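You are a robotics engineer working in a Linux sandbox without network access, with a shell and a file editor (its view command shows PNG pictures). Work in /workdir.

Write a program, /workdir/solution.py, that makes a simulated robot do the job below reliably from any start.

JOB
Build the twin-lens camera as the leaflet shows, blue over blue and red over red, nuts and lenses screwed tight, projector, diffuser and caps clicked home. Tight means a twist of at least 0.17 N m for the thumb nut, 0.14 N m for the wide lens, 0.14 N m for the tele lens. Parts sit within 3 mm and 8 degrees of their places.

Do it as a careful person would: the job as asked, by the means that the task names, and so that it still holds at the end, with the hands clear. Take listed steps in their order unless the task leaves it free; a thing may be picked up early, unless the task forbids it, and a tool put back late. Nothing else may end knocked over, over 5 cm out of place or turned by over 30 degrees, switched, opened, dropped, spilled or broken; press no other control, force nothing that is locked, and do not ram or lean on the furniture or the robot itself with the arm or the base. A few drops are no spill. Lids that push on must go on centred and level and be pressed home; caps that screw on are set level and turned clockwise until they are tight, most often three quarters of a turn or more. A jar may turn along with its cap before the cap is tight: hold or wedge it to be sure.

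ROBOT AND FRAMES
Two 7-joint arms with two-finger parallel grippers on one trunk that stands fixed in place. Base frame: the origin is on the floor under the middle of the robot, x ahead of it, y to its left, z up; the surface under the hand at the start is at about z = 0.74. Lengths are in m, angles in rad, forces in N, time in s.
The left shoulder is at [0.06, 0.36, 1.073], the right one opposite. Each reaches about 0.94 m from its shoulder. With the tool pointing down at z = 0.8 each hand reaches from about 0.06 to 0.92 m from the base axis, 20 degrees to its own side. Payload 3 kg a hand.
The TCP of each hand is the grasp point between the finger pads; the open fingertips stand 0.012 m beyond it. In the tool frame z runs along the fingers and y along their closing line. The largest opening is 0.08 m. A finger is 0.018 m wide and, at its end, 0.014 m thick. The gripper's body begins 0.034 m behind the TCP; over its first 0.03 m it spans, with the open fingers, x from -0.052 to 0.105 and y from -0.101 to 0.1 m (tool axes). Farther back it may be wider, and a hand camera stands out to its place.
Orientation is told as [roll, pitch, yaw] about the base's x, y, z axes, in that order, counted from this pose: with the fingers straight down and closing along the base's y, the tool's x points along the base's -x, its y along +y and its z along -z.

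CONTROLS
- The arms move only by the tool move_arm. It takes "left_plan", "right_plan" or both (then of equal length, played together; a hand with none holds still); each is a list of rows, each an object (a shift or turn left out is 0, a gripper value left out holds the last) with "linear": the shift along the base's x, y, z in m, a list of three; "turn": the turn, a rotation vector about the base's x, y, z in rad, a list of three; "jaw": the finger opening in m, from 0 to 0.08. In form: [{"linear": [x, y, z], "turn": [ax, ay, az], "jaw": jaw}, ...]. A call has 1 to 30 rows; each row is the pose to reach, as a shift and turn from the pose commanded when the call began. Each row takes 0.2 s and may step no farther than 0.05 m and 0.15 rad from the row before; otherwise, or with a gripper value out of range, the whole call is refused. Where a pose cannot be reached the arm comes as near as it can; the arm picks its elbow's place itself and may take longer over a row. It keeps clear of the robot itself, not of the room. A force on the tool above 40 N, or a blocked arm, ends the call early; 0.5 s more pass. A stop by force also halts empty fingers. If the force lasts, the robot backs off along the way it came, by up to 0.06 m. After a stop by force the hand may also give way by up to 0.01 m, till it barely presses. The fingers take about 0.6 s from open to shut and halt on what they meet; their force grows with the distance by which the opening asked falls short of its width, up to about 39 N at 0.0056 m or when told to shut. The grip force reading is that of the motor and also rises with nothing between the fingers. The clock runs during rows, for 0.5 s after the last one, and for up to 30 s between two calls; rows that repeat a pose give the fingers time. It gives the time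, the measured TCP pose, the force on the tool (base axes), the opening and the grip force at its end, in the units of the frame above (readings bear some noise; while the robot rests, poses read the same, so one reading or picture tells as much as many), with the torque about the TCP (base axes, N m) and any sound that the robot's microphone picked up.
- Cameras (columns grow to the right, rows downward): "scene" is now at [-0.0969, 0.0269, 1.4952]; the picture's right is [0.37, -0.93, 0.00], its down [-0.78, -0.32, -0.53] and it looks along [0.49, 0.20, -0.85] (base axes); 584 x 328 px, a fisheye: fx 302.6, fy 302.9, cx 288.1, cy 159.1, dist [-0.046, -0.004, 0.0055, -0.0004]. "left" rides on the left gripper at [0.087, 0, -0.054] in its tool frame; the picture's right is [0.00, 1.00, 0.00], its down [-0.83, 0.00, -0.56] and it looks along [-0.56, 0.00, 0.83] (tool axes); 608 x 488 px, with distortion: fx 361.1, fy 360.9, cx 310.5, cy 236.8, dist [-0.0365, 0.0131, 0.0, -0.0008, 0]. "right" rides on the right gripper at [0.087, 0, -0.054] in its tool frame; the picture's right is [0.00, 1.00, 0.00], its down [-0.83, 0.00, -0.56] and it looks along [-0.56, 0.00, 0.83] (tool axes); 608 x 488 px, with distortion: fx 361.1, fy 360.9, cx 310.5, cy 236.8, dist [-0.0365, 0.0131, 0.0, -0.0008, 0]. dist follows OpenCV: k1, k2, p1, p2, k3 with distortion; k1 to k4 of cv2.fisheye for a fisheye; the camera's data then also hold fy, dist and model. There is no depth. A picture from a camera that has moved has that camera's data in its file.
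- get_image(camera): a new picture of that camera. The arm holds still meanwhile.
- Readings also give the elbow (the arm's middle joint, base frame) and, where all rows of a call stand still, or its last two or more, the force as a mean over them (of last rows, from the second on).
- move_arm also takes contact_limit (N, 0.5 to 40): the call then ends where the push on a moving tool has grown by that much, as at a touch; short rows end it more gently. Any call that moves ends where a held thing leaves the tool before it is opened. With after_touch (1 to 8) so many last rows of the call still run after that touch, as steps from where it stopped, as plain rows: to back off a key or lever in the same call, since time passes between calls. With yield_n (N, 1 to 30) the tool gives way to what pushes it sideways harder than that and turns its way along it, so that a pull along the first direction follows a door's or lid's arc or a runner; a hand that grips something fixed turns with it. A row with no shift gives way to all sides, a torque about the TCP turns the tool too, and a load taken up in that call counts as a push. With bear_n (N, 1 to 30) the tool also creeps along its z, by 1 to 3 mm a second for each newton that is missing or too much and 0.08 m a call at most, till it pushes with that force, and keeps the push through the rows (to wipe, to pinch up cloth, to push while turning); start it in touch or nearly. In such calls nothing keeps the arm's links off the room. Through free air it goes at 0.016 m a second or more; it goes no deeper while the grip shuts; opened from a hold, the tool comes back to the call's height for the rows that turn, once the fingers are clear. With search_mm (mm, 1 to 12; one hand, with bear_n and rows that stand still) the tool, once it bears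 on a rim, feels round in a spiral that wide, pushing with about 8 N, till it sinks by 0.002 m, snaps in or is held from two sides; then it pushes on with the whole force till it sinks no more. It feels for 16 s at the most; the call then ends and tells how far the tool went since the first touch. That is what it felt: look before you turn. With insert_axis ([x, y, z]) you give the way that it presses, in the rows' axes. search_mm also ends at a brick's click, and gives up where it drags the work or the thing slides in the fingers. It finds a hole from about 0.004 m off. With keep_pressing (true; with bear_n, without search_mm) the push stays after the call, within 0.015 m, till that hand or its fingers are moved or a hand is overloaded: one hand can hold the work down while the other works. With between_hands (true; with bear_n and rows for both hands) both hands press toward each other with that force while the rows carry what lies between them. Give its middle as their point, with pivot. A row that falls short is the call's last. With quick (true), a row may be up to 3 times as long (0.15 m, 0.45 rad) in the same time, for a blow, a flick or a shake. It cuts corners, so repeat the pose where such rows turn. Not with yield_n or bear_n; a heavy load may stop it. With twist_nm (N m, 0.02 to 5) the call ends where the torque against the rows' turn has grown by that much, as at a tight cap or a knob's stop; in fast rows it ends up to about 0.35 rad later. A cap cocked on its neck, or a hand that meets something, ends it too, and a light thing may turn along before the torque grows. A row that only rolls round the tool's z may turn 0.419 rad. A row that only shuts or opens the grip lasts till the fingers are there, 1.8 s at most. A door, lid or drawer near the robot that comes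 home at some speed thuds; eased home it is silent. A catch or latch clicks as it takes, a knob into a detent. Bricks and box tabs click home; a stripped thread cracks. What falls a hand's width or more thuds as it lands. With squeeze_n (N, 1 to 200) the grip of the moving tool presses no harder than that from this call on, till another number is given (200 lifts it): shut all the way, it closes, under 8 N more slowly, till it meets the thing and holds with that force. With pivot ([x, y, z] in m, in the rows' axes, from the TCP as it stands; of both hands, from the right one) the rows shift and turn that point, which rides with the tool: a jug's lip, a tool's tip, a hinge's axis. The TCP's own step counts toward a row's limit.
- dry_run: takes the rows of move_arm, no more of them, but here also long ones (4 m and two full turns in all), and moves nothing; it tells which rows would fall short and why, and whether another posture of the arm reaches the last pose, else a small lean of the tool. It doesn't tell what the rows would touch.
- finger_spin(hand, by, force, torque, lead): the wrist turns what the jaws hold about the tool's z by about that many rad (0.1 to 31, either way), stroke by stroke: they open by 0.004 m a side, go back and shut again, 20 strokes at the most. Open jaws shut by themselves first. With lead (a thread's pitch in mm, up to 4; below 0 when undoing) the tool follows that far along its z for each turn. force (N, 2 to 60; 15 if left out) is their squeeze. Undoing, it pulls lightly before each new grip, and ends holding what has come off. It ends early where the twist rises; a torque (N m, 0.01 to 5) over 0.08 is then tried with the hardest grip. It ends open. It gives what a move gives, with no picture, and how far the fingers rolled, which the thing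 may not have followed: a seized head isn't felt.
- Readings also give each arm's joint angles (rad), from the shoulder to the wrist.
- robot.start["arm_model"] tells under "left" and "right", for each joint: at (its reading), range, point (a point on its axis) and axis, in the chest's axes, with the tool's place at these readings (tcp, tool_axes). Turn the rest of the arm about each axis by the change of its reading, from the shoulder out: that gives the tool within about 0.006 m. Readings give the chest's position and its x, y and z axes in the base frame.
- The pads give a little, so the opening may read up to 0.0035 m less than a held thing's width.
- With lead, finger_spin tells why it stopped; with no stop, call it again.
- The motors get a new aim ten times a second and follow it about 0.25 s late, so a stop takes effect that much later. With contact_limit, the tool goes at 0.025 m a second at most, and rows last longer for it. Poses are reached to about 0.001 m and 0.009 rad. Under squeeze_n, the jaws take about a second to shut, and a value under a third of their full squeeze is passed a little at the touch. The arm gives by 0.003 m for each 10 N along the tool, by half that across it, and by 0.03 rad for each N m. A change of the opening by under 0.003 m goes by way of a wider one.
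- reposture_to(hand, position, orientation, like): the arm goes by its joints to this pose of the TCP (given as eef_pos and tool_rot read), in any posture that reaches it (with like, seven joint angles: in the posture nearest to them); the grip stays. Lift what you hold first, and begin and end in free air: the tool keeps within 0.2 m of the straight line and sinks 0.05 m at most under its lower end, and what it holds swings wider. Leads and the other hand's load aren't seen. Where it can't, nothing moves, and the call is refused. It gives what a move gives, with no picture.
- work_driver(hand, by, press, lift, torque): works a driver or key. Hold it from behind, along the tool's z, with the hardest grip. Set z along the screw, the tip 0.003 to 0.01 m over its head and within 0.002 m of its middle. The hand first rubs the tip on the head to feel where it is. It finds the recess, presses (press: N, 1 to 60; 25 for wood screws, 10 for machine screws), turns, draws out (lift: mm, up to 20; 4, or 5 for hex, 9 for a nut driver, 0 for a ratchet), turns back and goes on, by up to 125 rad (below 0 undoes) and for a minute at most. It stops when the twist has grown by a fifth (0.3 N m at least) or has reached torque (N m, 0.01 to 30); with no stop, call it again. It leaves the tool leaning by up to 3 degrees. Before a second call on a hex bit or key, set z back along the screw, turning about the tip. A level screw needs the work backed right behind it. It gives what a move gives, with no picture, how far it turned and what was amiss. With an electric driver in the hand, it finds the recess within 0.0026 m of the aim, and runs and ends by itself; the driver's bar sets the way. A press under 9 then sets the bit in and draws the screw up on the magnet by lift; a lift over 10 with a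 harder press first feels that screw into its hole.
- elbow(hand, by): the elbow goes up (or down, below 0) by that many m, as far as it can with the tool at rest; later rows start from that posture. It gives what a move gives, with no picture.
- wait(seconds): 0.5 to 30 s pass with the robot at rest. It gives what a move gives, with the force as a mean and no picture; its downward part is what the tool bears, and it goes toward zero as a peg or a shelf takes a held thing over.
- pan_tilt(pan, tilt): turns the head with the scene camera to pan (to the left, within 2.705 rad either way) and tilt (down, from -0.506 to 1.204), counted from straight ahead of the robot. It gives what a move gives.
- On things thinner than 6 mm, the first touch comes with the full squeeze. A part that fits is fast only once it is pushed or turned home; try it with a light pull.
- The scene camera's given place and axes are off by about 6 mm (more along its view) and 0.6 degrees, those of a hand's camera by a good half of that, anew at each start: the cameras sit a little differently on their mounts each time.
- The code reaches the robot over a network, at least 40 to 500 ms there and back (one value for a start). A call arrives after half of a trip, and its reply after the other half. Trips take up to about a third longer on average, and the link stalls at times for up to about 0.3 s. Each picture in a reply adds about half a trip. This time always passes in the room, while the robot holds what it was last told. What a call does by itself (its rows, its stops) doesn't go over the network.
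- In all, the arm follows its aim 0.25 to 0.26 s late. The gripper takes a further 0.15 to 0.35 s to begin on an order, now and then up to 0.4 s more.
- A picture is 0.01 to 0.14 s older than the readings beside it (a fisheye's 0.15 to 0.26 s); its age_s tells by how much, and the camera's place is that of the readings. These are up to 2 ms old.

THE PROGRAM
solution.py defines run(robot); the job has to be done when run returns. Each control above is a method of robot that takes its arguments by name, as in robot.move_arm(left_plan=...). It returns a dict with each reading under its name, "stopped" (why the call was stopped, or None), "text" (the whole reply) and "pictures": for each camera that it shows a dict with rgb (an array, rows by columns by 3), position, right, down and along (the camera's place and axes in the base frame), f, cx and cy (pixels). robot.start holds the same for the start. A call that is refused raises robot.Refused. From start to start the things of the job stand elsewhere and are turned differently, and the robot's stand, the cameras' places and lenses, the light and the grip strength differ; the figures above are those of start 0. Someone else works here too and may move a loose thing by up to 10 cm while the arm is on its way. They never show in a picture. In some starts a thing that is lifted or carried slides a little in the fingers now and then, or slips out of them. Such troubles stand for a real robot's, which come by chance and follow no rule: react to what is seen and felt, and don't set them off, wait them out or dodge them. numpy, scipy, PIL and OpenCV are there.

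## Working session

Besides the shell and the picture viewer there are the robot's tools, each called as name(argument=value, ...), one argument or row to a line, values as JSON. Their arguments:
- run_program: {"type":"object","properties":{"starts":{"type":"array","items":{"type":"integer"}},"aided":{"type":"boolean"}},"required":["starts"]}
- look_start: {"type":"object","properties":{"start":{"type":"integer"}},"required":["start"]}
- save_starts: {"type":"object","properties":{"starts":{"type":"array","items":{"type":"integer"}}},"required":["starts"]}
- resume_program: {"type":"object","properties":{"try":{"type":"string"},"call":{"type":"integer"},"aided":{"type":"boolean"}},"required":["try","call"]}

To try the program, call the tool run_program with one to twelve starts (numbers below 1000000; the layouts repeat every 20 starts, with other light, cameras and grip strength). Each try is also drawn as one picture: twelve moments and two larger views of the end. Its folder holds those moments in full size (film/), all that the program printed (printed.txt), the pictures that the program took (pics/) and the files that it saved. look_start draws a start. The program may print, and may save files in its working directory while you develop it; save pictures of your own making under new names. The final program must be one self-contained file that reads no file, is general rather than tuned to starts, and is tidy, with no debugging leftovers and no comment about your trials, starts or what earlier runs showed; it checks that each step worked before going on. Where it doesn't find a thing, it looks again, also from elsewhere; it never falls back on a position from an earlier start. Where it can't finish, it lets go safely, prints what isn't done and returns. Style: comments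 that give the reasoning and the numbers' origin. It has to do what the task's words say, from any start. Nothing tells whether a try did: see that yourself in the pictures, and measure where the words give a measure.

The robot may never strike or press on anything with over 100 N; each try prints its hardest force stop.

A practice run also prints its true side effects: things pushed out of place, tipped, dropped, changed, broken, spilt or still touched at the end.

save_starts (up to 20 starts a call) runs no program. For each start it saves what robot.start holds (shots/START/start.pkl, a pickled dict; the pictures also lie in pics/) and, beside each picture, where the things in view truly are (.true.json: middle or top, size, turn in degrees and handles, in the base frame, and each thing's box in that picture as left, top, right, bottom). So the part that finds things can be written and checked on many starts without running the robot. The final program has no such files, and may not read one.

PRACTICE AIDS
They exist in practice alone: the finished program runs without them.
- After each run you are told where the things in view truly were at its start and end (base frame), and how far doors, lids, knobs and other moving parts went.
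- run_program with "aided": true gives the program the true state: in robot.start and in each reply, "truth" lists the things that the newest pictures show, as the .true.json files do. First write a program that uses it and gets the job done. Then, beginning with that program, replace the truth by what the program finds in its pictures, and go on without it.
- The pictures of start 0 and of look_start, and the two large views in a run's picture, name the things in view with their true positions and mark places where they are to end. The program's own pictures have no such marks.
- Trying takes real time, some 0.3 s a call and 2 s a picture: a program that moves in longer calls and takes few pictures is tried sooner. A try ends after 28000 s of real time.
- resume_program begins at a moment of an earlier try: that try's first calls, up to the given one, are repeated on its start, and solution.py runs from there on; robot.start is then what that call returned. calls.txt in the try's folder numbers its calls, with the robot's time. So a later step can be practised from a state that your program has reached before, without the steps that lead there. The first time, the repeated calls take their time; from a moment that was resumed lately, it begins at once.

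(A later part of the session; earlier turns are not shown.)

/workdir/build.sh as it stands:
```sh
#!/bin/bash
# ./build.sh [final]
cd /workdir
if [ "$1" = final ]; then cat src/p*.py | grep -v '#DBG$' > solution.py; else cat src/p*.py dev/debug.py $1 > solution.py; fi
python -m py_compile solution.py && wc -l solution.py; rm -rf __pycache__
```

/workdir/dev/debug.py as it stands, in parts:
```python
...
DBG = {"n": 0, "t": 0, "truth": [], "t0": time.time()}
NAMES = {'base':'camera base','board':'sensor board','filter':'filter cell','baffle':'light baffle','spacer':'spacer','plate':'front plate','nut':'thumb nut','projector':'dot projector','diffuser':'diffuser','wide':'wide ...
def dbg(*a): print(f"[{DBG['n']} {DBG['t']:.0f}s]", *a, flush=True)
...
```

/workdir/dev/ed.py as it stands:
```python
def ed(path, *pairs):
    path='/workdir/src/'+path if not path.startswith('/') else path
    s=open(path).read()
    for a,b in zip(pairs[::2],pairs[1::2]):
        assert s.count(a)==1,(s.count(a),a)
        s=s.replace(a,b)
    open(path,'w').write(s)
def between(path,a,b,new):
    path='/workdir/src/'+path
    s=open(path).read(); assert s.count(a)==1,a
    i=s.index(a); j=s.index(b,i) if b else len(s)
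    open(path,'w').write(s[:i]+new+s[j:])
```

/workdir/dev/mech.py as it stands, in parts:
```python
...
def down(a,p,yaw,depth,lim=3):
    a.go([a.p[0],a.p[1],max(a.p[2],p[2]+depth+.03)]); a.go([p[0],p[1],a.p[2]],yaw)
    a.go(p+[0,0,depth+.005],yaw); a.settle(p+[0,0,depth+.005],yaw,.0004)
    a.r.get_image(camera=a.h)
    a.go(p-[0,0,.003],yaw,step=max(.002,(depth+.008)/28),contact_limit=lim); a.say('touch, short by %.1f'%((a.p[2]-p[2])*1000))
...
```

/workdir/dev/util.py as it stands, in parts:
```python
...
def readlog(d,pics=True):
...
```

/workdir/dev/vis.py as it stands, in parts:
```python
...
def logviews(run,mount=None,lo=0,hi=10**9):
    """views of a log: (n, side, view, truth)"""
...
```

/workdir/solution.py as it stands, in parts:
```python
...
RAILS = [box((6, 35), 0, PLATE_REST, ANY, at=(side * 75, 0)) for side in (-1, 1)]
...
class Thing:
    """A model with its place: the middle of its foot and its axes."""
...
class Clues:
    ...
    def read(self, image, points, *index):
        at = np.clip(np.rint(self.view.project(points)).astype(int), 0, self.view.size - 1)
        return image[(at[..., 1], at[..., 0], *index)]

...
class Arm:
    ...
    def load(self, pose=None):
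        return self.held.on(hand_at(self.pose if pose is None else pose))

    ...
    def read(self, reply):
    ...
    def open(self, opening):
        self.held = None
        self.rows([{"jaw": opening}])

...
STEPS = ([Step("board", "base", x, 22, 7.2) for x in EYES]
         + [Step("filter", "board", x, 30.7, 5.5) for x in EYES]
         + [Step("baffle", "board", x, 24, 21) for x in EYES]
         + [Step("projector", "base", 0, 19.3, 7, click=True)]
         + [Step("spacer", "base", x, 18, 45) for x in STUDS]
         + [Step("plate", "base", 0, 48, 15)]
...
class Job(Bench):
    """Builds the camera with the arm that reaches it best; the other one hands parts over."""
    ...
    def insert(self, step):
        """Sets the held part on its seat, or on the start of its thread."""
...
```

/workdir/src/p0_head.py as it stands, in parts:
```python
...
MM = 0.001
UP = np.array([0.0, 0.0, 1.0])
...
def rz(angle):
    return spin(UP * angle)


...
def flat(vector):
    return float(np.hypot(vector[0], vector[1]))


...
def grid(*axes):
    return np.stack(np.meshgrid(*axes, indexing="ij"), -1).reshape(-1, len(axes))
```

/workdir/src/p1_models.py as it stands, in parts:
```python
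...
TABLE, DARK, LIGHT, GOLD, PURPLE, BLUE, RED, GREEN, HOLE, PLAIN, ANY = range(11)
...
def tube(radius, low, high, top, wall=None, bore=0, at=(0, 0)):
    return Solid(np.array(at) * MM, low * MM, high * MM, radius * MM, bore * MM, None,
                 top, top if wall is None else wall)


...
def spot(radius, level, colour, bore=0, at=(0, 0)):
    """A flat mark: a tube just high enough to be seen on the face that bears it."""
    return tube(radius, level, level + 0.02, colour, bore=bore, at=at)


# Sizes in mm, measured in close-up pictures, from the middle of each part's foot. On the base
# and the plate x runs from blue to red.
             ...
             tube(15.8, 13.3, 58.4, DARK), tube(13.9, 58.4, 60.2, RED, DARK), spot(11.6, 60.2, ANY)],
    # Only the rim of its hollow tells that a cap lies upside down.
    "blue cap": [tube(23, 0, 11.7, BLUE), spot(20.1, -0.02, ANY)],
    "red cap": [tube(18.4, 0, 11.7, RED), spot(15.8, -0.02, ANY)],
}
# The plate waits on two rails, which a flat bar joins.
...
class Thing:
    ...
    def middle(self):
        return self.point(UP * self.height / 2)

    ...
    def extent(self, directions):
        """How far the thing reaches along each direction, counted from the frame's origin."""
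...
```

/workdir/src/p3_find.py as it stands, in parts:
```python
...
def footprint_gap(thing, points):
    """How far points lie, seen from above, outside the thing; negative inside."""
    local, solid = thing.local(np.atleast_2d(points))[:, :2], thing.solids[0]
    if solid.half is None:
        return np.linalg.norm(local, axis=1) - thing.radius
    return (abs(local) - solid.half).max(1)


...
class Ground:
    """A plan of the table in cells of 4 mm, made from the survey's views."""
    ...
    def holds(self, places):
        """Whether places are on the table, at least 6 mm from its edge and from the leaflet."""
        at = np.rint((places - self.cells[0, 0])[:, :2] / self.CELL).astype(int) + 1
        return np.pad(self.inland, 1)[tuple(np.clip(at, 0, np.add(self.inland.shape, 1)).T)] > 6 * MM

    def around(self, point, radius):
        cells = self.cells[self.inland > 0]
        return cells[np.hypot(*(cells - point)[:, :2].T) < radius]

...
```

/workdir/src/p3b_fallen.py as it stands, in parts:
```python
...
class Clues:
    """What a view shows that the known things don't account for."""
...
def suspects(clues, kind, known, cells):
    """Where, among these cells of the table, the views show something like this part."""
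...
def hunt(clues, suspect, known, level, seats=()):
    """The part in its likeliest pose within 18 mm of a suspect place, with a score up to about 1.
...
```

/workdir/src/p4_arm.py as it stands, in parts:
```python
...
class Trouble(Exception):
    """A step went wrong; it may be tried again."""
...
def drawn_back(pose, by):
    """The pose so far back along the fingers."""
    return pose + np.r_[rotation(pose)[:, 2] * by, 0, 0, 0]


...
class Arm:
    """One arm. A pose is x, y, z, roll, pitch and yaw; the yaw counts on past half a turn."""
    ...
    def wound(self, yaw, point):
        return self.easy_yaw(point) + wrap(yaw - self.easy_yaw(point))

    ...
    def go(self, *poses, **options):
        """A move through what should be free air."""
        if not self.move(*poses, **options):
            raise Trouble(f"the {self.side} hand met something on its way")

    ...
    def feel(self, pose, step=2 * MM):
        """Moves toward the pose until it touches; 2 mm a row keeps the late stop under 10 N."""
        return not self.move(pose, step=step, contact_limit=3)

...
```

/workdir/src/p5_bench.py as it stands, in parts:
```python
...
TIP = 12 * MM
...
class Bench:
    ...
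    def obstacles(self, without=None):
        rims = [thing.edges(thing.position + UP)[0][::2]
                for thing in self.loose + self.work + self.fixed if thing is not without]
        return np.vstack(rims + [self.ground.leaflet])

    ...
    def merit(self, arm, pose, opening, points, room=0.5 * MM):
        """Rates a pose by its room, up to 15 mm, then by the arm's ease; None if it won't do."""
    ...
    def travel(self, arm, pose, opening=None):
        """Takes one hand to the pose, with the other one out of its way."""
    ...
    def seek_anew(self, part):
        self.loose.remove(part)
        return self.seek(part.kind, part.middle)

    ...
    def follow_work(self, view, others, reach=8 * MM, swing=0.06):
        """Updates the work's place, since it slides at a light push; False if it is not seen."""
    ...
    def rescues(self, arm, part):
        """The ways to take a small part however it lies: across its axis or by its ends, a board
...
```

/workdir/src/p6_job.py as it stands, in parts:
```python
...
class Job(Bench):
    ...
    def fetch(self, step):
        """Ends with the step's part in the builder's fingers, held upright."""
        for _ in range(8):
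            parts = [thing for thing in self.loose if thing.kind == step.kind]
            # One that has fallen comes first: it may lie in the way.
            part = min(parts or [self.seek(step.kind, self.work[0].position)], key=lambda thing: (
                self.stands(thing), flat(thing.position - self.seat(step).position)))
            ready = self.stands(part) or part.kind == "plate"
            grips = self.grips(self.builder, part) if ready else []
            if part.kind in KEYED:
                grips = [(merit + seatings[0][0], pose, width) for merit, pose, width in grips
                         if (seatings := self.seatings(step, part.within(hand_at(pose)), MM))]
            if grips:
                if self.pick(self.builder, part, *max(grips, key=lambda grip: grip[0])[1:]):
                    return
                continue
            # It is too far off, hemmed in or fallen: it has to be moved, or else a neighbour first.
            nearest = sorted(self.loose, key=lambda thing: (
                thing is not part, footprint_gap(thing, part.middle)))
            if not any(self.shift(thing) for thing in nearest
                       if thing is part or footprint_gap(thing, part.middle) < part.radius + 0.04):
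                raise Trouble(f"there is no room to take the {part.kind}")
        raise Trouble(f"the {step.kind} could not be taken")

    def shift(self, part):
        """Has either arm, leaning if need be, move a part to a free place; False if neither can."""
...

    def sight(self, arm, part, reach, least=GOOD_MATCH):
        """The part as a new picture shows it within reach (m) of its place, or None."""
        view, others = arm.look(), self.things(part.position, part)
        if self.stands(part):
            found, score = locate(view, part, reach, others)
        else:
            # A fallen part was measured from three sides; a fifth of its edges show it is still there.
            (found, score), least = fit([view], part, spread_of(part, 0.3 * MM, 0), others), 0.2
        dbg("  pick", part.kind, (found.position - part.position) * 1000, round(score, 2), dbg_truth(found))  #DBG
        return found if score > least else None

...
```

```bash
cd /workdir/dev; cat util.py | head -40; cat drops.py; cat t_hunt.py; cat py; cd ..; for r in runs/02[0-9]_* runs/03[0-3]_*; do awk -v r=$r '/INJECTED/{inj=1} /  held/{h=$0} /left the fingers/{ if(!inj) print r, substr(h,1,14), prev2, $0; inj=0} {prev2=substr($0,1,110)}' $r/printed.txt; done | cut -c1-220
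```

```text
import pickle, numpy as np, cv2, glob
def readlog(d,pics=True):
    if not d.startswith('/'): d=sorted(glob.glob('/workdir/runs/'+d+'*'))[0]
    out=[]
    with open(d+'/log.pkl','rb') as f:
        while True:
            try: out.append(pickle.load(f))
            except EOFError: break
    files={c:sorted((f for f in glob.glob('%s/pics/*_%s.png'%(d,c)) if '/000_' not in f),key=lambda f:int(f.split('/')[-1].split('_')[0])) for c in('left','right','scene')}
    for n,name,k,e in out:
        for c,p in e.get('pictures',{}).items():
            if 'rgb' not in p and pics: p['rgb']=cv2.imread(files[c].pop(0))[...,::-1]
    return out
def up(i,k): return cv2.resize(i,None,fx=k,fy=k,interpolation=cv2.INTER_CUBIC)
def gam(i,g=0.7): return (255*(i/255.)**g).astype(np.uint8)
def save(name,rgb): cv2.imwrite('/tmp/'+name+'.png',np.ascontiguousarray(rgb[...,::-1]))
def grid(ims,n):
    ims=list(ims)
    while len(ims)%n: ims.append(np.zeros_like(ims[0]))
    return np.vstack([np.hstack(ims[k:k+n]) for k in range(0,len(ims),n)])
from vis import *
import os
def load_drops(runs='025_*'):
    out=[]
    for d in sorted(glob.glob('/workdir/runs/'+runs)):
        cache='/tmp/drops_%s.pkl'%os.path.basename(d)
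        if not os.path.exists(cache):
            D=[]
            with open(d+'/drops.pkl','rb') as f:
                while True:
                    try: D.append(pickle.load(f))
                    except EOFError: break
            L=readlog(d); byn={n:(name,k,e) for n,name,k,e in L}
            for x in D:
                x['pics']=[(byn[n][1]['camera'],byn[n][2]['pictures'][byn[n][1]['camera']],{a:b for a,b in byn[n-1][2].items() if a!='pictures'},byn[n][2].get('truth')) for n in x['ns']]
                x['run']=os.path.basename(d)
            pickle.dump(D,open(cache,'wb'))
        out+=pickle.load(open(cache,'rb'))
    return out
def views_of(x):
    return [View(p,hand_of(e,h),x['mounts'][h]) for h,p,e,t in x['pics']]
def known_of(x,names=('work','loose','fixed')):
    return [Thing(k,p,a,RAILS if k=='rails' else None) for n in names for k,p,a in x['known'][n]]
def truth_of(x):
    T=[t for p in x['pics'] for t in p[3] or [] if t['name']==NAMES[x['kind']]]
    return min(T,key=lambda t:flat(x['at']-t['centre']))
if __name__=='__main__':
    D=load_drops(); ims=[]
    for i,x in enumerate(D):
        t=truth_of(x); print(i,x['run'][4:],x['kind'],np.round(np.array(t['centre'])*1000),t['tilt'])
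        if t['tilt']>3 or t['centre'][2]>0.772:
            row=[]
            for v in views_of(x):
                u=v.project(np.array(t['centre']))
                row.append(gam(up(cv2.getRectSubPix(v.rgb.astype(np.uint8),(90,90),tuple(u.tolist())),1.8),0.75))
            im=np.ascontiguousarray(np.hstack(row)); cv2.putText(im,'%d %s %d'%(i,x['kind'],t['tilt']),(3,12),0,0.45,(255,255,0)); ims.append(im)
    save('a',util.grid(ims,3))
from drops import *
import time,vis,copy
D=load_drops(os.environ.get('RUNS','025_*'))
def ground_of(run,mounts):
    c='/tmp/ground2_%s.pkl'%run
    if not os.path.exists(c):
        pickle.dump(Ground(.74,logviews(run,mounts,0,60)).__dict__,open(c,'wb'))
    g=Ground.__new__(Ground); g.__dict__=pickle.load(open(c,'rb')); return g
LUMA,CHROMA=float(os.environ.get('L',1)),float(os.environ.get('C',1))
def boost(v):
    m=v.rgb.mean(2,keepdims=True); v.rgb=(m*LUMA+cv2.GaussianBlur(v.rgb-m,(0,0),float(os.environ.get('B',0.01)))*CHROMA).astype(np.float32); return v
def one(i,kind,V,K,t,g,at):
    t0=time.time()
    C=[Clues(boost(v),K,g) for v in V]
    S=suspects(C,kind,K,g.around(at,.15)); d=[flat(s.position-t['centre'])*1000 for s in S]
    k=int(np.argmin(d)) if S else -1
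    line='%2d %-9s %3d rank %d/%d d %2.0f sh %.2f '%(i,kind,t['tilt'],k,len(S),d[k],S[k].sh)
    hunt(C,S[k],K,.74); F=[f[1:] for f in sorted(DBG["hunt"],key=lambda f:-f[0])]
    good=lambda f: np.linalg.norm(f[-1].middle-t['centre'])<.003 and min(abs(np.degrees(f[-1].tilt)-t['tilt']),abs(180-np.degrees(f[-1].tilt)-t['tilt']) if kind in TWO_WAY else 99)<12
    s=lambda f:'%.2f (%.2f %.2f %.2f %.1f) t%.0f e%.1f'%(f[0],*f[1].info,np.degrees(f[-1].tilt),1000*np.linalg.norm(f[-1].middle-t['centre']))
    G=[f for f in F if good(f)]; B=[f for f in F if not good(f)]
    line+='%2.0fs %s %s | bad: %s'%(time.time()-t0,'OK' if good(F[0]) else 'XX',s(G[0]) if G else None,s(B[0]) if B else None)
    if os.environ.get('OTHER'): line+=' others '+' '.join('%.2f'%hunt(C,o,K,.74)[0] for o in [o for o,e in zip(S,d) if e>25][:2])
    print(line,flush=True)
idx=[int(a) for a in sys.argv[1:]] or [i for i in range(len(D)) if i not in (8,10,17,34)]+[100,101,102,103]
for i in idx:
    if i<100:
        x=D[i]; one(i,x['kind'],views_of(x),known_of(x),truth_of(x),ground_of(x['run'],x['mounts']),x['at'])
    else:
        M={'left':np.array([-3.5,-40.2,-101.9,-1.9,-6.1,3.9])/1000,'right':np.array([-1.9,-42.1,-94.1,-4.7,-4.7,-0.7])/1000}
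        lo,hi,at=((630,640,(.400,.422)),(712,722,(.388,.434)),(1049,1059,(.384,.438)),(1100,1111,(.384,.438)))[i-100]
        V=logviews('029_start137',M,lo,hi)[-3:]; at=np.r_[at,.74]
        t=min((t for v in V for t in v.truth if t['name']=='spacer'),key=lambda t:flat(at-t['centre']))
        one(i,'spacer',V,[],t,ground_of('029_start137',M),at)
#!/bin/bash
PYTHONPATH=/workdir/dev:$PYTHONPATH exec python "$@"
runs/021_start121 [399 538s]   h [401 542s]   STOP stopped in row 9 (left hand): the held thing left the tool; the commanded pose is now the me spacer: the spacer left the fingers
runs/021_start121 [453 616s]   h [459 625s]   STOP stopped in row 1 (left hand): the held thing left the tool; the commanded pose is now the me plate: the plate left the fingers
runs/021_start125 [920 1167s]    [922 1171s]   STOP stopped in row 10 (left hand): the held thing left the tool; the commanded pose is now the  tele: the tele left the fingers
runs/021_start126 [283 460s]   h [283 460s]   held [-0.2 -0.1 16.7] 0.0255 0.94 T[ 0.1 -0.1  0. ]yaw-0 board: the board left the fingers
runs/032_start125 [149 226s]   h [149 226s]   held [-0.8 -0.  17.8] 0.0255 T[-0.3  0.8  0. ]yaw1 board: the board left the fingers
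runs/032_start125 [339 493s]   h [341 496s]   STOP stopped in row 7 (left hand): the held thing left the tool; the commanded pose is now the me projector: the projector left the fingers
runs/032_start151 [273 406s]   h [275 414s]   STOP stopped in row 16 (right hand): the held thing left the tool; the commanded pose is now the  projector: the projector left the fingers
runs/033_start146 [324 543s]   h [326 548s]   STOP stopped in row 9 (left hand): the held thing left the tool; the commanded pose is now the me baffle: the baffle left the fingers
runs/033_start146 [1046 1880s]   [1048 1886s]   STOP stopped in row 18 (left hand): the held thing left the tool; the commanded pose is now the tele: the tele left the fingers
runs/033_start146 [1076 1958s]   [1078 1963s]   STOP stopped in row 11 (left hand): the held thing left the tool; the commanded pose is now the tele: the tele left the fingers
runs/033_start154 [1161 1533s]   [1163 1538s]   STOP stopped in row 16 (left hand): the held thing left the tool; the commanded pose is now the tele: the tele left the fingers
runs/033_start158 [898 1323s]    [900 1328s]   HEARD heard: thud blue cap: the blue cap left the fingers
runs/033_start159 [292 429s]   h [294 433s]   STOP stopped in row 9 (left hand): the held thing left the tool; the commanded pose is now the me baffle: the baffle left the fingers
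runs/033_start159 [441 651s]   h [443 657s]   STOP stopped in row 19 (left hand): the held thing left the tool; the commanded pose is now the m spacer: the spacer left the fingers
runs/033_start159 [557 837s]   h [559 842s]   STOP stopped in row 12 (left hand): the held thing left the tool; the commanded pose is now the m nut: the nut left the fingers
```

```bash
cd /workdir; cat dev/vis.py dev/pics.py; grep -n "" runs/033_start158/printed.txt | sed -n '/== blue cap/,$p' | cut -c1-200 | head -50; grep -n "" runs/033_start156/printed.txt | sed -n '/== red cap/,$p' | cut -c1-200 | head -40; grep calibrate runs/033_start15[68]/printed.txt
```

```text
import sys; sys.path.insert(0,'/workdir/dev')
from util import *
import json
__name__='vis'
exec(compile(''.join(open(f).read() for f in sorted(glob.glob('/workdir/src/p*.py'))+['/workdir/dev/debug.py']),'/workdir/solution.py','exec'))
np.set_printoptions(precision=2,suppress=True,linewidth=200)
TOOL0=np.diag([-1.,1,-1])
import util
def hand_of(e,h):
    return fingers(np.array(e[h+'_eef_pos']),Rotation.from_euler('xyz',e[h+'_tool_rot']).as_matrix()@TOOL0,e[h+'_opening'])
def logviews(run,mount=None,lo=0,hi=10**9):
    """views of a log: (n, side, view, truth)"""
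    out=[]; last=None; tint={}; m0={}
    for n,name,k,e in readlog(run):
        if name=='get_image':
            h=k['camera']
            if h=='scene': continue
            p=e['pictures'][h]; hand=hand_of(last,h)
            if h not in m0: m0[h]=np.r_[(np.array(p['position'])-hand.position)@camera_axes(p),0,0,0]
            if not lo<=n<=hi and h in tint: continue
            v=View(p,hand,(mount or {}).get(h,m0[h]),tint.get(h)); tint[h]=v.tint; v.m0=m0[h]; v.n=n; v.side=h; v.truth=e.get('truth')
            if lo<=n<=hi: out.append(v)
        elif 'left_eef_pos' in e: last=e
    return out
def draw(v,things,others=[],k=3,crop=True,pad=25,width=2,size=None):
    im=gam(up(v.rgb.astype(np.uint8),k),0.65).copy()
    for t in things:
        P,T=t.edges(v.position); vis=v.cast([v.hand]+things+others,P-v.position)[0]>0.995
        for u in v.project(P[vis]): cv2.circle(im,tuple(np.rint((u+.5)*k-.5).astype(int).tolist()),1+(k>3),(255,255,0),-1)
    if crop:
        u=np.vstack([v.project(t.corners()) for t in things]); c=(u.min(0)+u.max(0))/2*k
        s=size or int((u.max(0)-u.min(0)).max()*k+pad)
        im=cv2.getRectSubPix(im,(s,s),tuple(c))
    return np.ascontiguousarray(im[::-1,::-1])
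import sys; sys.path.insert(0,'/workdir/dev')
from util import *
L=readlog(sys.argv[1]); lo=int(sys.argv[2]) if len(sys.argv)>2 else 0; hi=int(sys.argv[3]) if len(sys.argv)>3 else 10**9
full=len(sys.argv)>4
ims=[]
for n,name,k,e in L:
    if name=='get_image' and lo<=n<=hi:
        i=list(e['pictures'].values())[0]['rgb'][::-1,::-1]
        i=cv2.resize(i,(456,366),interpolation=cv2.INTER_AREA) if full else i[:300,130:470]
        ims.append(cv2.putText(np.ascontiguousarray(gam(i,0.75)),str(n),(4,14),0,0.5,(255,255,0)))
    if e.get('stopped') and 'passed its limit' in e['stopped']: print(n,e['stopped'][:90],e['left_eef_pos'],e['left_tool_rot'])
save('a',grid(ims,4 if full else 5))
273:[847 1242s] == blue cap -50
274:[851 1252s]   pick blue cap [-1.   0.3  0. ] 1.0 T[ 0.4 -0.9  0.1]
275:[854 1254s]   pick blue cap [ 0.4 -0.2  0. ] 0.99 T[-0.  -0.6  0.1]
276:[863 1263s]   pick blue cap [-0.2 -0.2  0. ] 1.0 T[ 0.2 -0.4  0.1]
277:[863 1263s]   held [-0.   0.1 14.7] 0.0457 T[ 0.2 -0.4  0.1]
278:[866 1271s] INJECTED at row 6 of 22
279:[866 1271s]   STOP injected slip [377.8  93.6 895.    0.1   0.2 -83.3]
280:blue cap: the blue cap left the fingers
281:[873 1283s]   unwind left 0.38 -> -0.11 [ 0.2 -0.3  0.3  0.   0.  -3. ]
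282:[878 1293s]   unwind left -0.39 -> -0.019 [ 0.5  0.3  0.   1.  -2.   5. ]
283:[880 1294s]   work [-0.2  0.4  0. ] 0.0003 0.7 0.79 T[-0.2 -0.5 -0.1]yaw0
284:[880 1294s] seek blue cap [344.  62.] 0.95 [343.7  63.1 745.7] 3 T[ 0.3 -0.1  0.3]
285:[883 1310s]   pick blue cap [0.2 0.5 0. ] 0.99 T[ 0.  -0.3  0.1]
286:[886 1312s]   pick blue cap [ 0.1 -0.2  0. ] 0.99 T[-0.1 -0.1  0.1]
287:[898 1323s]   pick blue cap [ 0.9 -0.6  0. ] 1.0 T[0.1 0.6 0.1]
288:[898 1323s]   held [-0.2  0.2 14.4] 0.0454 T[0.1 0.6 0.1]
289:[900 1328s]   STOP stopped in row 12 (left hand): the held thing left the tool; the commanded pose is now the measured one [383.4 100.  893.9  -0.1  -0.2 -91.1]
290:[900 1328s]   HEARD heard: thud
291:blue cap: the blue cap left the fingers
292:[912 1348s]   work [ 0.2 -0.1  0. ] 0.0001 0.72 0.74 T[-0.5 -0.3 -0.1]yaw0
293:[912 1348s] seek blue cap [344.  62.] 0.97 [343.4  62.4 744.7] 0 T[ 0.6 -0.4  1.3]
294:[915 1363s]   pick blue cap [0.3 0.2 0. ] 1.0 T[ 0.3 -0.6  0.1]
295:[918 1366s]   pick blue cap [0.3 0.  0. ] 1.0 T[-0.1 -0.6  0.1]
296:[925 1373s]   pick blue cap [-0.2 -0.1  0. ] 1.0 T[ 0.1 -0.5  0.1]
297:[925 1373s]   held [ 0.1  0.2 14.3] 0.0454 T[ 0.1 -0.5  0.1]
298:[928 1382s] INJECTED at row 20 of 21
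299:[928 1382s]   STOP injected slip [538.  249.5 893.8  -0.2  -0.4 -29.6]
300:blue cap: the blue cap left the fingers
301:[940 1404s]   work [0.2 0.1 0. ] 0.0009 0.67 0.92 T[-0.7 -0.4 -0.1]yaw-0
302:[940 1404s] seek blue cap [548. 266.] 0.4 [540.6 257.1 836.8] 0 T[ 0.4 -0.1 -1.8]tilt27
303:[940 1404s] seek blue cap [512. 278.] 0.4 [540.6 257.1 836.8] 0 T[ 0.4 -0.1 -1.8]tilt27
304:[940 1404s] seek blue cap [580. 242.] 0.4 [540.6 257.1 836.8] 0 T[ 0.4 -0.1 -1.8]tilt27
305:[940 1404s] seek blue cap [476. 274.] 0.4 [540.6 257.1 836.8] 0 T[ 0.4 -0.1 -1.8]tilt27
306:[980 1489s]   unwind left -0.36 -> 0.063 [-0.1  0.4 -0.1  4.   0.  -0. ]
307:[990 1502s]   unwind left 0.4 -> 0.012 [-0.3  0.   0.4  2.   5.   1. ]
308:[999 1517s]   work [-0.  -0.4  0. ] -0.0002 0.67 0.91 T[-0.6 -0.  -0.1]yaw0
309:[999 1517s] seek blue cap [548. 266.] 0.46 [540.9 256.5 835.4] 0 T[ 0.1  0.5 -0.4]tilt27
310:[999 1517s] seek blue cap [512. 274.] 0.46 [540.9 256.5 835.4] 0 T[ 0.1  0.5 -0.4]tilt27
311:[999 1517s] seek blue cap [576. 234.] 0.46 [540.9 256.5 835.4] 0 T[ 0.1  0.5 -0.4]tilt27
312:[999 1517s] seek blue cap [476. 274.] 0.46 [540.9 256.5 835.4] 0 T[ 0.1  0.5 -0.4]tilt27
313:[1009 1567s]   work [-0.   0.1  0. ] 0.0006 0.69 0.76 T[-0.6 -0.1 -0.1]yaw-0
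314:[1009 1567s] seek blue cap [548. 266.] 0.42 [540.6 256.5 835.7] 0 T[ 0.4  0.5 -0.7]tilt27
315:[1009 1567s] seek blue cap [508. 278.] 0.44 [506.5 258.2 782.2] 83 T[34.5 -1.2 52.8]tilt27
316:[1009 1567s] seek blue cap [584. 242.] 0.44 [506.5 258.2 782.2] 83 T[34.5 -1.2 52.8]tilt27
317:[1009 1567s] seek blue cap [608. 214.] 0.44 [506.5 258.2 782.2] 83 T[34.5 -1.2 52.8]tilt27
318:[1067 1675s]   work [-0.1 -0.2  0. ] -0.0004 0.63 0.93 T[-0.5  0.  -0.1]yaw-0
319:[1067 1675s] seek blue cap [548. 266.] 0.39 [540.8 256.5 835.1] 0 T[ 0.2  0.5 -0.1]tilt27
320:[1067 1675s] seek blue cap [512. 270.] 0.39 [540.8 256.5 835.1] 0 T[ 0.2  0.5 -0.1]tilt27
321:[1067 1675s] seek blue cap [572. 238.] 0.39 [540.8 256.5 835.1] 0 T[ 0.2  0.5 -0.1]tilt27
322:[1067 1675s] seek blue cap [476. 266.] 0.39 [540.8 256.5 835.1] 0 T[ 0.2  0.5 -0.1]tilt27
332:[968 1448s] == red cap 50
333:[968 1448s]   shift right red cap 0 [ 0.  0. 60.] 36.6 [0. 0. 1.]
334:[972 1457s]   pick red cap [-0.2 -0.7  0. ] 0.97 T[-0.1 -0.1  0.1]
335:[975 1459s]   pick red cap [-0.3  0.5  0. ] 0.97 T[ 0.2 -0.6  0.1]
336:[982 1466s]   pick red cap [-0.  -0.3  0. ] 0.93 T[ 0.3 -0.3  0.1]
337:[982 1466s]   held [ 0.   0.1 13.7] 0.0363 T[ 0.3 -0.3  0.1]
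338:[983 1468s]   set down right red cap [ 516.  -182.   753.8] [ 0.   0.  66.3] 0.0 True
339:[991 1483s]   pick red cap [-0.1  0.6  0. ] 0.99 T[ 0.5 -0.2  0.1]
340:[994 1485s]   pick red cap [ 0.1 -0.   0. ] 0.99 T[ 0.3 -0.1  0.1]
341:[1001 1492s]   pick red cap [-0.5 -0.7  0. ] 0.99 T[-0.2  0.5  0.1]
342:[1001 1492s]   held [ 0.   0.  15.2] 0.0361 T[-0.2  0.5  0.1]
343:[1004 1500s] INJECTED at row 16 of 19
344:[1004 1500s]   STOP injected slip [629.5  39.7 892.8   0.1   0.  -74.3]
345:red cap: the red cap left the fingers
346:[1015 1520s]   unwind left 0.48 -> 0.136 [-0.1  0.1  0.1 -2.  -2.   3. ]
347:[1017 1522s]   work [-0.3 -0.2  0. ] -0.0016 0.75 0.79 T[-0.4 -0.4 -0.1]yaw-0
348:[1017 1522s] seek red cap [608.  10.] 0.93 [615.8   8.  799.2] 0 T[0.2 0.  0.8]
349:red cap: there is no room to take the red cap
350:[1024 1549s]   unwind left -0.38 -> -0.024 [ 0.  -0.6  0.5 -2.  -3.  -3. ]
351:[1029 1560s]   unwind left 0.59 -> 0.133 [ 0.1 -0.3  0.4  4.  -4.  -4. ]
352:[1031 1561s]   work [-0.2 -0.2  0. ] -0.0016 0.74 0.95 T[-0.3 -0.2 -0.1]yaw-0
353:[1031 1561s] seek red cap [612.  10.] 0.95 [615.6   7.9 799.4] 0 T[0.4 0.1 0.6]
354:red cap: there is no room to take the red cap
355:[1038 1590s]   unwind left -0.4 -> -0.04 [ 0.1  0.2  0.7 -2.  -2.  -3. ]
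356:[1043 1600s]   unwind left 0.58 -> 0.129 [ 0.1 -0.8 -0.2 -2.  -1.   2. ]
357:[1045 1601s]   work [0.2 0.2 0. ] -0.0002 0.73 0.93 T[-0.5 -0.4 -0.1]yaw0
358:[1045 1601s] seek red cap [612.  10.] 0.92 [615.8   7.9 799. ] 3 T[0.2 0.1 1. ]
359:red cap: there is no room to take the red cap
360:[1052 1629s]   unwind left -0.41 -> -0.035 [-0.3 -0.1  0.2  2.  -5.  -5. ]
361:[1057 1640s]   unwind left 0.58 -> 0.134 [ 0.1 -0.7 -0.1  4.  -3.  -2. ]
362:[1059 1641s]   work [ 0.1 -0.3  0. ] 0.0003 0.72 0.94 T[-0.6 -0.1 -0.1]yaw-0
363:[1059 1641s] seek red cap [612.  10.] 0.95 [615.7   7.8 799.3] 0 T[0.3 0.2 0.7]
364:red cap: there is no room to take the red cap
365:[1066 1670s]   unwind left -0.41 -> -0.033 [-0.2 -0.7  0.4 -2.  -5.  -6. ]
366:[1071 1680s]   unwind left 0.58 -> 0.133 [-0.5 -0.8  0.2  0.  -2.   3. ]
367:[1073 1681s]   work [-0.1  0.2  0. ] -0.0003 0.73 0.97 T[-0.5 -0.3 -0.1]yaw-0
368:[1073 1681s] seek red cap [612.  10.] 0.94 [615.7   8.  799.4] 0 T[0.3 0.  0.6]
369:red cap: there is no room to take the red cap
370:Stopped: there is no room to take the red cap. Not done: red cap.
371:[1080 1709s]   unwind left -0.4 -> -0.026 [ 0.3 -0.4  0.4  1.   4.   1. ]
runs/033_start156/printed.txt:[73 102s] calibrate left base [ -1.3 -40.3 -91.2   0.    1.7   4.8] [583.8  17.1 740. ] 0.8283662477558348
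runs/033_start156/printed.txt:[99 137s] calibrate right base [ -4.1 -42.7 -89.1  -2.4  -0.2  -8. ] [583.9  17.1 740. ] 0.8237294201861131
runs/033_start158/printed.txt:[72 109s] calibrate left base [  2.7 -43.4 -99.9  -3.1  -1.6  -1.3] [539.1 202.8 740. ] 0.8166380789022298
runs/033_start158/printed.txt:[98 144s] calibrate right nut [  1.2 -42.2 -90.1  -2.6   2.1  -3.1] [441.4 116.1 740. ] 0.8704663212435233
```

```bash
cd /workdir/dev; ./py pics.py 033_start158 929 940 full; cp /tmp/a.png /tmp/b.png; ./py pics.py 033_start156 1005 1017 full; python -c "
import cv2,numpy as np
a=cv2.imread('/tmp/a.png');b=cv2.imread('/tmp/b.png');print(a.shape,b.shape);cv2.imwrite('/tmp/a.png',np.vstack([a[:,:1368],b[:,:1368]]))"
```

```text
(366, 1824, 3) (366, 1824, 3)
```

View /tmp/a.png

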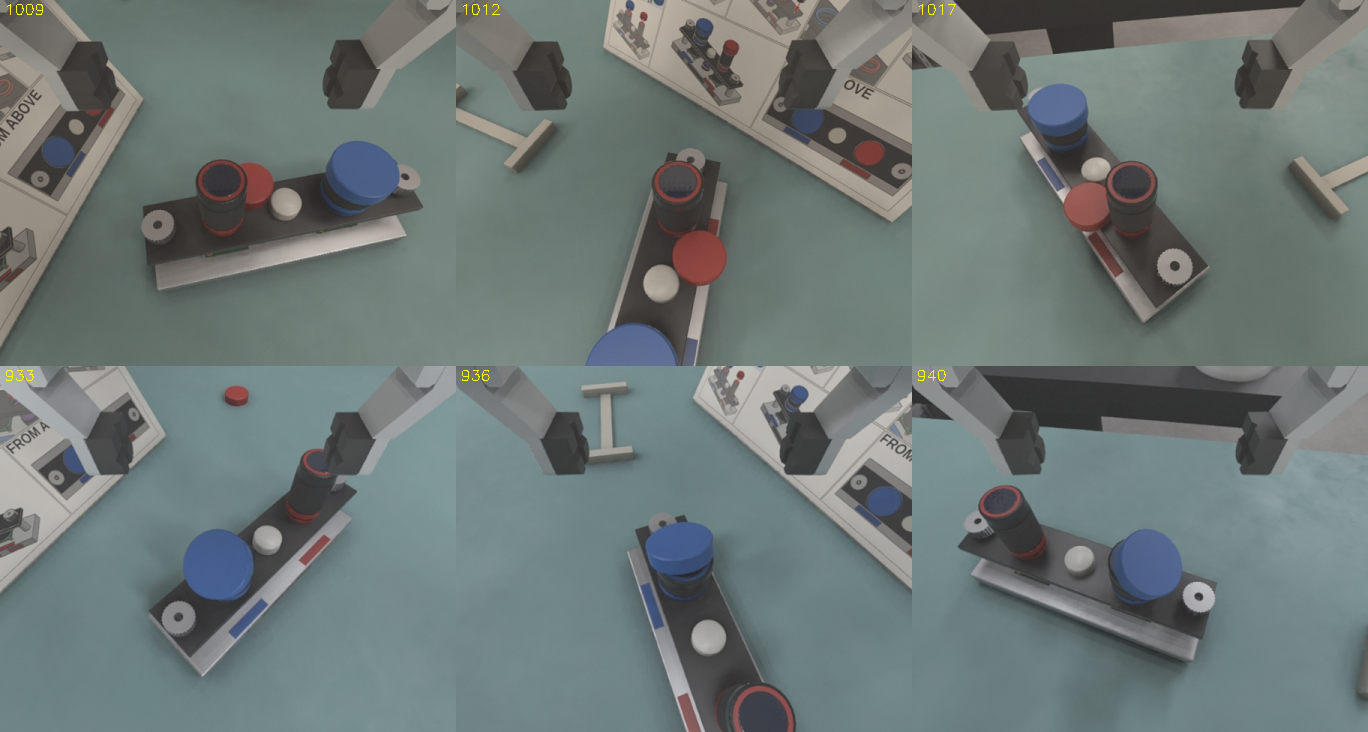

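```bash
cd /workdir/dev; cat replay.py; cat x_topple.py; ls; ls /tmp/*.py 2>/dev/null
```

```text
"""replay(run, upto): runs the current src against a log; returns the Job as it is at call `upto`"""
import sys; sys.path.insert(0,'/workdir/dev')
from vis import *
class Halt(BaseException): pass
class Fake:
    class Refused(Exception): pass
    def __init__(s,run,upto):
        d=sorted(glob.glob('/workdir/runs/'+run+'*'))[0]
        s.L=readlog(run); s.start=pickle.load(open(d+'/start.pkl','rb')); s.k=0; s.upto=upto
    def __getattr__(s,name):
        def f(**k):
            if s.k>=min(s.upto,len(s.L)): raise Halt()
            n,nm,kk,e=s.L[s.k]
            if nm!=name:
                if name=='reposture_to': raise s.Refused()
                print('DIVERGED at',n,nm,name); raise Halt()
            s.k+=1; return e
        return f
def replay(run,upto=10**9,quiet=False):
    import vis
    DBG.update(replay=True,keep=True,n=0)
    jobs=[]; init=Job.__init__
    def spy(self,robot): jobs.append(self); init(self,robot)
    Job.__init__=spy
    try: vis.run(Fake(run,upto))
    except Halt: pass
    Job.__init__=init
    return jobs[0]
if __name__=='__main__':
    replay(sys.argv[1],int(sys.argv[2]) if len(sys.argv)>2 else 10**9)


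DBG["limit"] = 1400
def topple(job, step, rng):
    job.fetch(step); arm = job.builder
    pitch, points = rng.uniform(1.0, 1.3), job.obstacles()
    for place in job.free_places(arm.load(), {arm}, 0.06)[:300]:
        poses = [np.r_[place + UP * rng.uniform(0.045, 0.06), 0, pitch, arm.easy_yaw(place) + t] for t in rng.uniform(-1.4, 1.4, 5)]
        poses = [p for p in poses if job.merit(arm, p, 0.08, points, 8 * MM) is not None and arm.strain(p) < .1 and job.ground.holds(place + grid((-.12, .12), (-.12, .12), [0])).all()]
        if poses: break
    else:
        return job.set_down(arm)
    job.travel(arm, poses[0]); lost = arm.load()
    arm.open(arm.width + 0.012); arm.go(drawn_back(arm.pose, 0.05)); arm.look()
    dbg("TOPPLED", step.kind, [(np.array(t["centre"]) * 1000, t["tilt"]) for t in DBG["truth"] if t["name"] == NAMES[step.kind] and flat(lost.position - t["centre"]) < .1])
    job.seek(step.kind, lost.middle)
def _run(robot):
    job = Job(robot); job.prepare()
    rng = np.random.default_rng(int(robot.start["left_eef_pos"][0] * 1e4))
    steps = {s.kind: s._replace(host="base") for s in STEPS}
    kinds = list(rng.permutation(["tele", "wide", "blue cap", "red cap", "nut"]))[:3] + list(rng.permutation(["spacer", "filter", "board", "diffuser", "projector", "tele", "wide"]))
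    for kind in kinds:
        step = steps[kind]; dbg("==", kind)
        for act in (lambda: topple(job, step, rng), lambda: (job.fetch(step), job.set_down(job.builder))):
            for _ in range(4):
                try: job.recover(); act(); break
                except Missing as t: dbg("MISSING", t); break
                except Trouble as t: dbg("TROUBLE", t); job.troubled = True
            else: dbg("GAVE UP", kind)
        dbg("DONE", kind)
ba.py
base.py
cam.py
debug.py
digest.sh
drops.py
ed.py
inject.py
joints.py
mech.py
mech2.py
pics.py
py
replay.py
t_cal.py
t_det.py
t_det2.py
t_dim.py
t_dim2.py
t_dim3.py
t_dim4.py
t_hunt.py
t_map.py
t_plan.py
tight.py
track.py
truth.py
util.py
vis.py
x_drop.py
x_hand.py
x_lean.py
x_topple.py
x_twist.py
/tmp/e.py
/tmp/e1.py
/tmp/e2.py
/tmp/e3.py
/tmp/e4.py
/tmp/e5.py
/tmp/e6.py
/tmp/g.py
/tmp/inj.py
/tmp/t.py
/tmp/t1.py
/tmp/t2.py
/tmp/t3.py
/tmp/x.py
```

```bash
cd /workdir/dev; cat > mkresume.py <<'E'
"""mkresume RUN CALL [out]: replays the run's own program up to CALL, writes an experiment that goes on from there"""
import sys; sys.path.insert(0,'/workdir/dev')
from util import *
import base64, zlib, io, contextlib
run,upto=sys.argv[1],int(sys.argv[2]); out=sys.argv[3] if len(sys.argv)>3 else '/tmp/res.py'
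d=sorted(glob.glob('/workdir/runs/'+run+'*'))[0]
G={'__name__':'old'}; exec(compile(open(d+'/solution.py').read(),'old','exec'),G)
class Halt(BaseException): pass
class Fake:
    class Refused(Exception): pass
    def __init__(s): s.L=readlog(run); s.start=pickle.load(open(d+'/start.pkl','rb')); s.k=0
    def __getattr__(s,name):
        def f(**k):
            if s.k>=min(upto,len(s.L)): raise Halt()
            n,nm,kk,e=s.L[s.k]
            if nm!=name:
                if name=='reposture_to': raise s.Refused()
                print('DIVERGED at',n,nm,name,file=sys.stderr); raise Halt()
            s.k+=1; return e
        return f
G['DBG'].update(replay=True); jobs=[]; init=G['Job'].__init__
def spy(self,robot): jobs.append(self); init(self,robot)
G['Job'].__init__=spy
buf=io.StringIO()
with contextlib.redirect_stdout(buf):
    try: G['run'](Fake())
    except Halt: pass
print(buf.getvalue()[-400:])
j=jobs[0]; T=lambda t:t and (t.kind,t.position,t.axes)
S=dict(work=[T(t) for t in j.work],loose=[T(t) for t in j.loose],fixed=[T(t) for t in j.fixed],ground={k:v for k,v in j.ground.__dict__.items() if k!='cells'},
  arms=[(a.mount,a.tint,T(a.held),a.width) for a in j.arms],builder=j.arms.index(j.builder),unparked=[j.arms.index(a) for a in j.unparked])
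pickle.dump(S,open(out[:-3]+'.pkl','wb'))
open(out,'w').write('''
import base64, zlib
STATE = pickle.loads(zlib.decompress(base64.b64decode(%r)))
def restore(job):
    T = lambda t: t and Thing(*t, RAILS if t[0] == "rails" else None)
    job.work, job.loose, job.fixed = ([T(t) for t in STATE[k]] for k in ("work", "loose", "fixed"))
    job.ground.__dict__.update(STATE["ground"])
    for a, (m, tint, held, w) in zip(job.arms, STATE["arms"]): a.mount, a.tint, a.held, a.width = m, tint, T(held), w
    job.builder, job.unparked, job.troubled = job.arms[STATE["builder"]], [job.arms[k] for k in STATE["unparked"]], True
Job.prepare = restore
_run2 = _run
def _run(robot):
    robot.start = dict(robot.start); robot.start["pictures"] = {c: robot.get_image(camera=c)["pictures"][c] for c in ("left", "right")}
    del STEPS[:len(STATE["work"]) - 1]
    _run2(robot)
'''%base64.b64encode(zlib.compress(pickle.dumps(S))).decode())
print('steps done',len(j.work)-1,[T(a.held) and a.held.kind for a in j.arms])
E
(./py mkresume.py 033_start156 1004 /tmp/res156.py &  ./py mkresume.py 033_start158 928 /tmp/res158.py; wait) 2>&1 | cut -c1-160; sed -n '1002,1007p' ../runs/033_start156/calls.txt | cut -c1-150
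```

```text
 1363s]   pick blue cap [0.3 0.2 0. ] 1.0 T[ 0.3 -0.6  0.1]
[918 1366s]   pick blue cap [0.3 0.  0. ] 1.0 T[-0.1 -0.6  0.1]
[925 1373s]   pick blue cap [-0.2 -0.1  0. ] 1.0 T[ 0.1 -0.5  0.1]
[925 1373s]   held [ 0.1  0.2 14.3] 0.0454 T[ 0.1 -0.5  0.1]
[928 1382s] INJECTED at row 20 of 21
[928 1382s]   STOP injected slip [538.  249.5 893.8  -0.2  -0.4 -29.6]
blue cap: the blue cap left the fingers

steps done 15 [None, None]
  pick red cap [-0.1  0.6  0. ] 0.99 T[ 0.5 -0.2  0.1]
[994 1485s]   pick red cap [ 0.1 -0.   0. ] 0.99 T[ 0.3 -0.1  0.1]
[1001 1492s]   pick red cap [-0.5 -0.7  0. ] 0.99 T[-0.2  0.5  0.1]
[1001 1492s]   held [ 0.   0.  15.2] 0.0361 T[-0.2  0.5  0.1]
[1004 1500s] INJECTED at row 16 of 19
[1004 1500s]   STOP injected slip [629.5  39.7 892.8   0.1   0.  -74.3]
red cap: the red cap left the fingers

steps done 16 [None, None]
1002 1493.0 s move_arm
1003 1498.0 s move_arm
1004 1500.2 s move_arm
1005 1501.4 s move_arm
1006 1503.2 s move_arm
1007 1505.0 s move_arm
```

```bash
cd /workdir/dev; ./py - <<'E' 2>&1 || true
E
cat > /tmp/e.py <<'E'
from ed import *
ed('p1_models.py','''    # Only the rim of its hollow tells that a cap lies upside down.
    "blue cap": [tube(23, 0, 11.7, BLUE), spot(20.1, -0.02, ANY)],
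    "red cap": [tube(18.4, 0, 11.7, RED), spot(15.8, -0.02, ANY)],
''','''    "blue cap": cap(23, 20.1, BLUE),
    "red cap": cap(18.4, 15.8, RED),
''','''# Sizes in mm, measured''','''def cap(radius, bore, colour):
    """Its hollow is lined with ANY colour, so that the rim tells when it lies upside down."""
    return [tube(radius, 0, 11.7, colour, bore=bore), tube(bore, 9.8, 11.7, colour),
            tube(bore, 0, 9.8, ANY, bore=bore - 0.1), spot(bore, 9.78, ANY)]


# Sizes in mm, measured''')
E
./py /tmp/e.py
cat > t_case.py <<'E'
"""t_case RUN state.pkl lo hi kind: hunts in the logged views"""
from vis import *
import time
def state(path):
    S=pickle.load(open(path,'rb')); T=lambda t:t and Thing(*t,RAILS if t[0]=='rails' else None)
    class R: pass
    job=Job.__new__(Job); job.table=.74; job.ground=Ground(.74,[]); job.ground.__dict__.update(S['ground'])
    job.work,job.loose,job.fixed=([T(t) for t in S[k]] for k in('work','loose','fixed')); job.shunned=[]; job.arms=[]
    for side,(m,*_) in zip(('left','right'),S['arms']):
        a=Arm.__new__(Arm); a.side=side; a.sign=1 if side=='left' else -1; a.shoulder=np.array([.06,.36*a.sign,1.073]); a.mount=m; a.held=None; job.arms.append(a)
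    job.builder=job.arms[S['builder']]
    return job
def case(run,path,lo,hi,kind):
    job=state(path); V=logviews(run,{a.side:a.mount for a in job.arms},lo,hi)[-3:]
    any(job.follow_work(v,[]) for v in V)
    K=job.work+job.loose+job.fixed; C=[Clues(v,K,job.ground) for v in V]
    t=min((t for v in V for t in v.truth if t['name']==NAMES[kind]),key=lambda t:flat(V[0].hand.position-t['centre']))
    S=suspects(C,kind,K,job.ground.around(V[0].hand.position,.15)); t0=time.time()
    score,part=hunt(C,S[0],K,.74); print('truth',t['centre'],t['tilt'],'suspect',S[0].position,'time',time.time()-t0)
    for f in sorted(DBG['hunt'],key=lambda f:-f[0])[:4]: print('  %.2f'%f[1],np.array(f[2].info),round(np.degrees(f[2].tilt)),(f[2].middle-t['centre'])*1000)
    return job,part
if __name__=='__main__':
    job,part=case(sys.argv[1],sys.argv[2],int(sys.argv[3]),int(sys.argv[4]),sys.argv[5]); job.loose.append(part)
    for a in job.arms: print(a.side,[(round(m,2),np.degrees(p[3:]),w) for m,p,w in job.rescues(a,part)[:2]])
E
./py t_case.py 033_start158 /tmp/res158.pkl 929 940 "blue cap" & ./py t_case.py 033_start156 /tmp/res156.pkl 1005 1017 "red cap"; wait
```

```text
[0 0s]   work [0.2 0.1 0. ] 0.0009 0.67 0.92 
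[0 0s]   work [-0.25 -0.21  0.  ] -0.0016 0.75 0.79 
truth [0.541, 0.257, 0.835] 27 suspect [0.55 0.27 0.74] time 10.665181636810303
  0.90 [0.97 1.   0.98 3.07] 27 [-0.01 -0.59 -0.61]
  0.88 [0.96 1.   0.96 2.99] 27 [-0.01 -0.59 -0.61]
  0.77 [0.87 1.   0.95 3.55] 25 [-0.06 -0.7  -0.89]
  0.40 [0.46 0.92 0.97 3.37] 0 [-0.42  0.11  1.8 ]
left [(np.float64(0.43), array([   0. ,   -0. , -107.8]), 0.0456), (np.float64(0.43), array([   0. ,   -0. , -107.8]), 0.0456)]
right []
truth [0.616, 0.008, 0.8] 0 suspect [0.61 0.01 0.74] time 9.558687210083008
  0.92 [0.9  0.9  0.91 0.87] 0 [-0.22 -0.07 -0.82]
  0.88 [0.9  0.9  0.91 1.04] 2 [-0.21 -0.07 -0.7 ]
  0.87 [0.9  0.89 0.9  1.29] 2 [-0.23 -0.12 -0.72]
  0.90 [0.93 0.9  0.89 1.52] 3 [-0.23 -0.12 -0.63]
left []
right []
```

```bash
cd /workdir/dev; cat > /tmp/e.py <<'E'
from ed import *
ed('p6_job.py','''            if not any(self.shift(thing) for thing in nearest
                       if thing is part or footprint_gap(thing, part.middle) < part.radius + 0.04):
                raise Trouble(f"there is no room to take the {part.kind}")
''','''            nearest = [t for t in nearest if footprint_gap(t, part.middle) < part.radius + 0.04]
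            if not any(map(self.shift, nearest)) and not self.drag(part):
                raise Trouble(f"there is no room to take the {part.kind}")
''','''    def sight(self, arm''','''    def drag(self, part):
        """Draws a part that no grip fits 40 mm into the open, with the shut fingertips on top of
        it; False if there is no room even for that."""
        points, top = self.obstacles(part), np.r_[part.middle[:2], part.extent(UP)]
        walls = cKDTree(points[points[:, 2] > part.bottom + 2 * MM, :2])
        tracks = [np.outer((0, 0.2, 0.5, 1), rz(k * np.pi / 8)[:, 0] * 0.04) for k in range(16)]
        track = max(tracks, key=lambda track: walls.query((top + track)[:, :2])[0].sum()
                    * self.ground.holds(top + 2 * track).all())
        options = []
        for arm in self.arms:
            for yaw, pitch in grid(np.arange(24) * np.pi / 12, np.linspace(-0.4, 0.4, 5)):
                poses = [drawn_back(np.r_[top + way, 0, pitch, arm.wound(yaw, top)], TIP)
                         for way in track]
                merits = [self.merit(arm, pose, 0, points) for pose in poses]
                if None not in merits:
                    options.append((min(merits), arm, poses[0]))
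        if options:
            _, arm, self.aim = max(options, key=lambda option: option[0])
            dbg("  drag", arm.side, part.kind, track[-1] * 1000, np.degrees(self.aim[3:]))  #DBG
            self.travel(arm, drawn_back(self.aim, 0.02), 0)
            arm.feel(drawn_back(self.aim, -5 * MM))
            arm.go(arm.pose + np.r_[track[-1], 0, 0, 0], step=0.01)
            arm.go(drawn_back(arm.pose, 0.03))
            self.seek_anew(part)
        return bool(options)

    def sight(self, arm''')
E
./py /tmp/e.py; cd ..; ./build.sh /tmp/res156.py
```

```text
2008 solution.py
```

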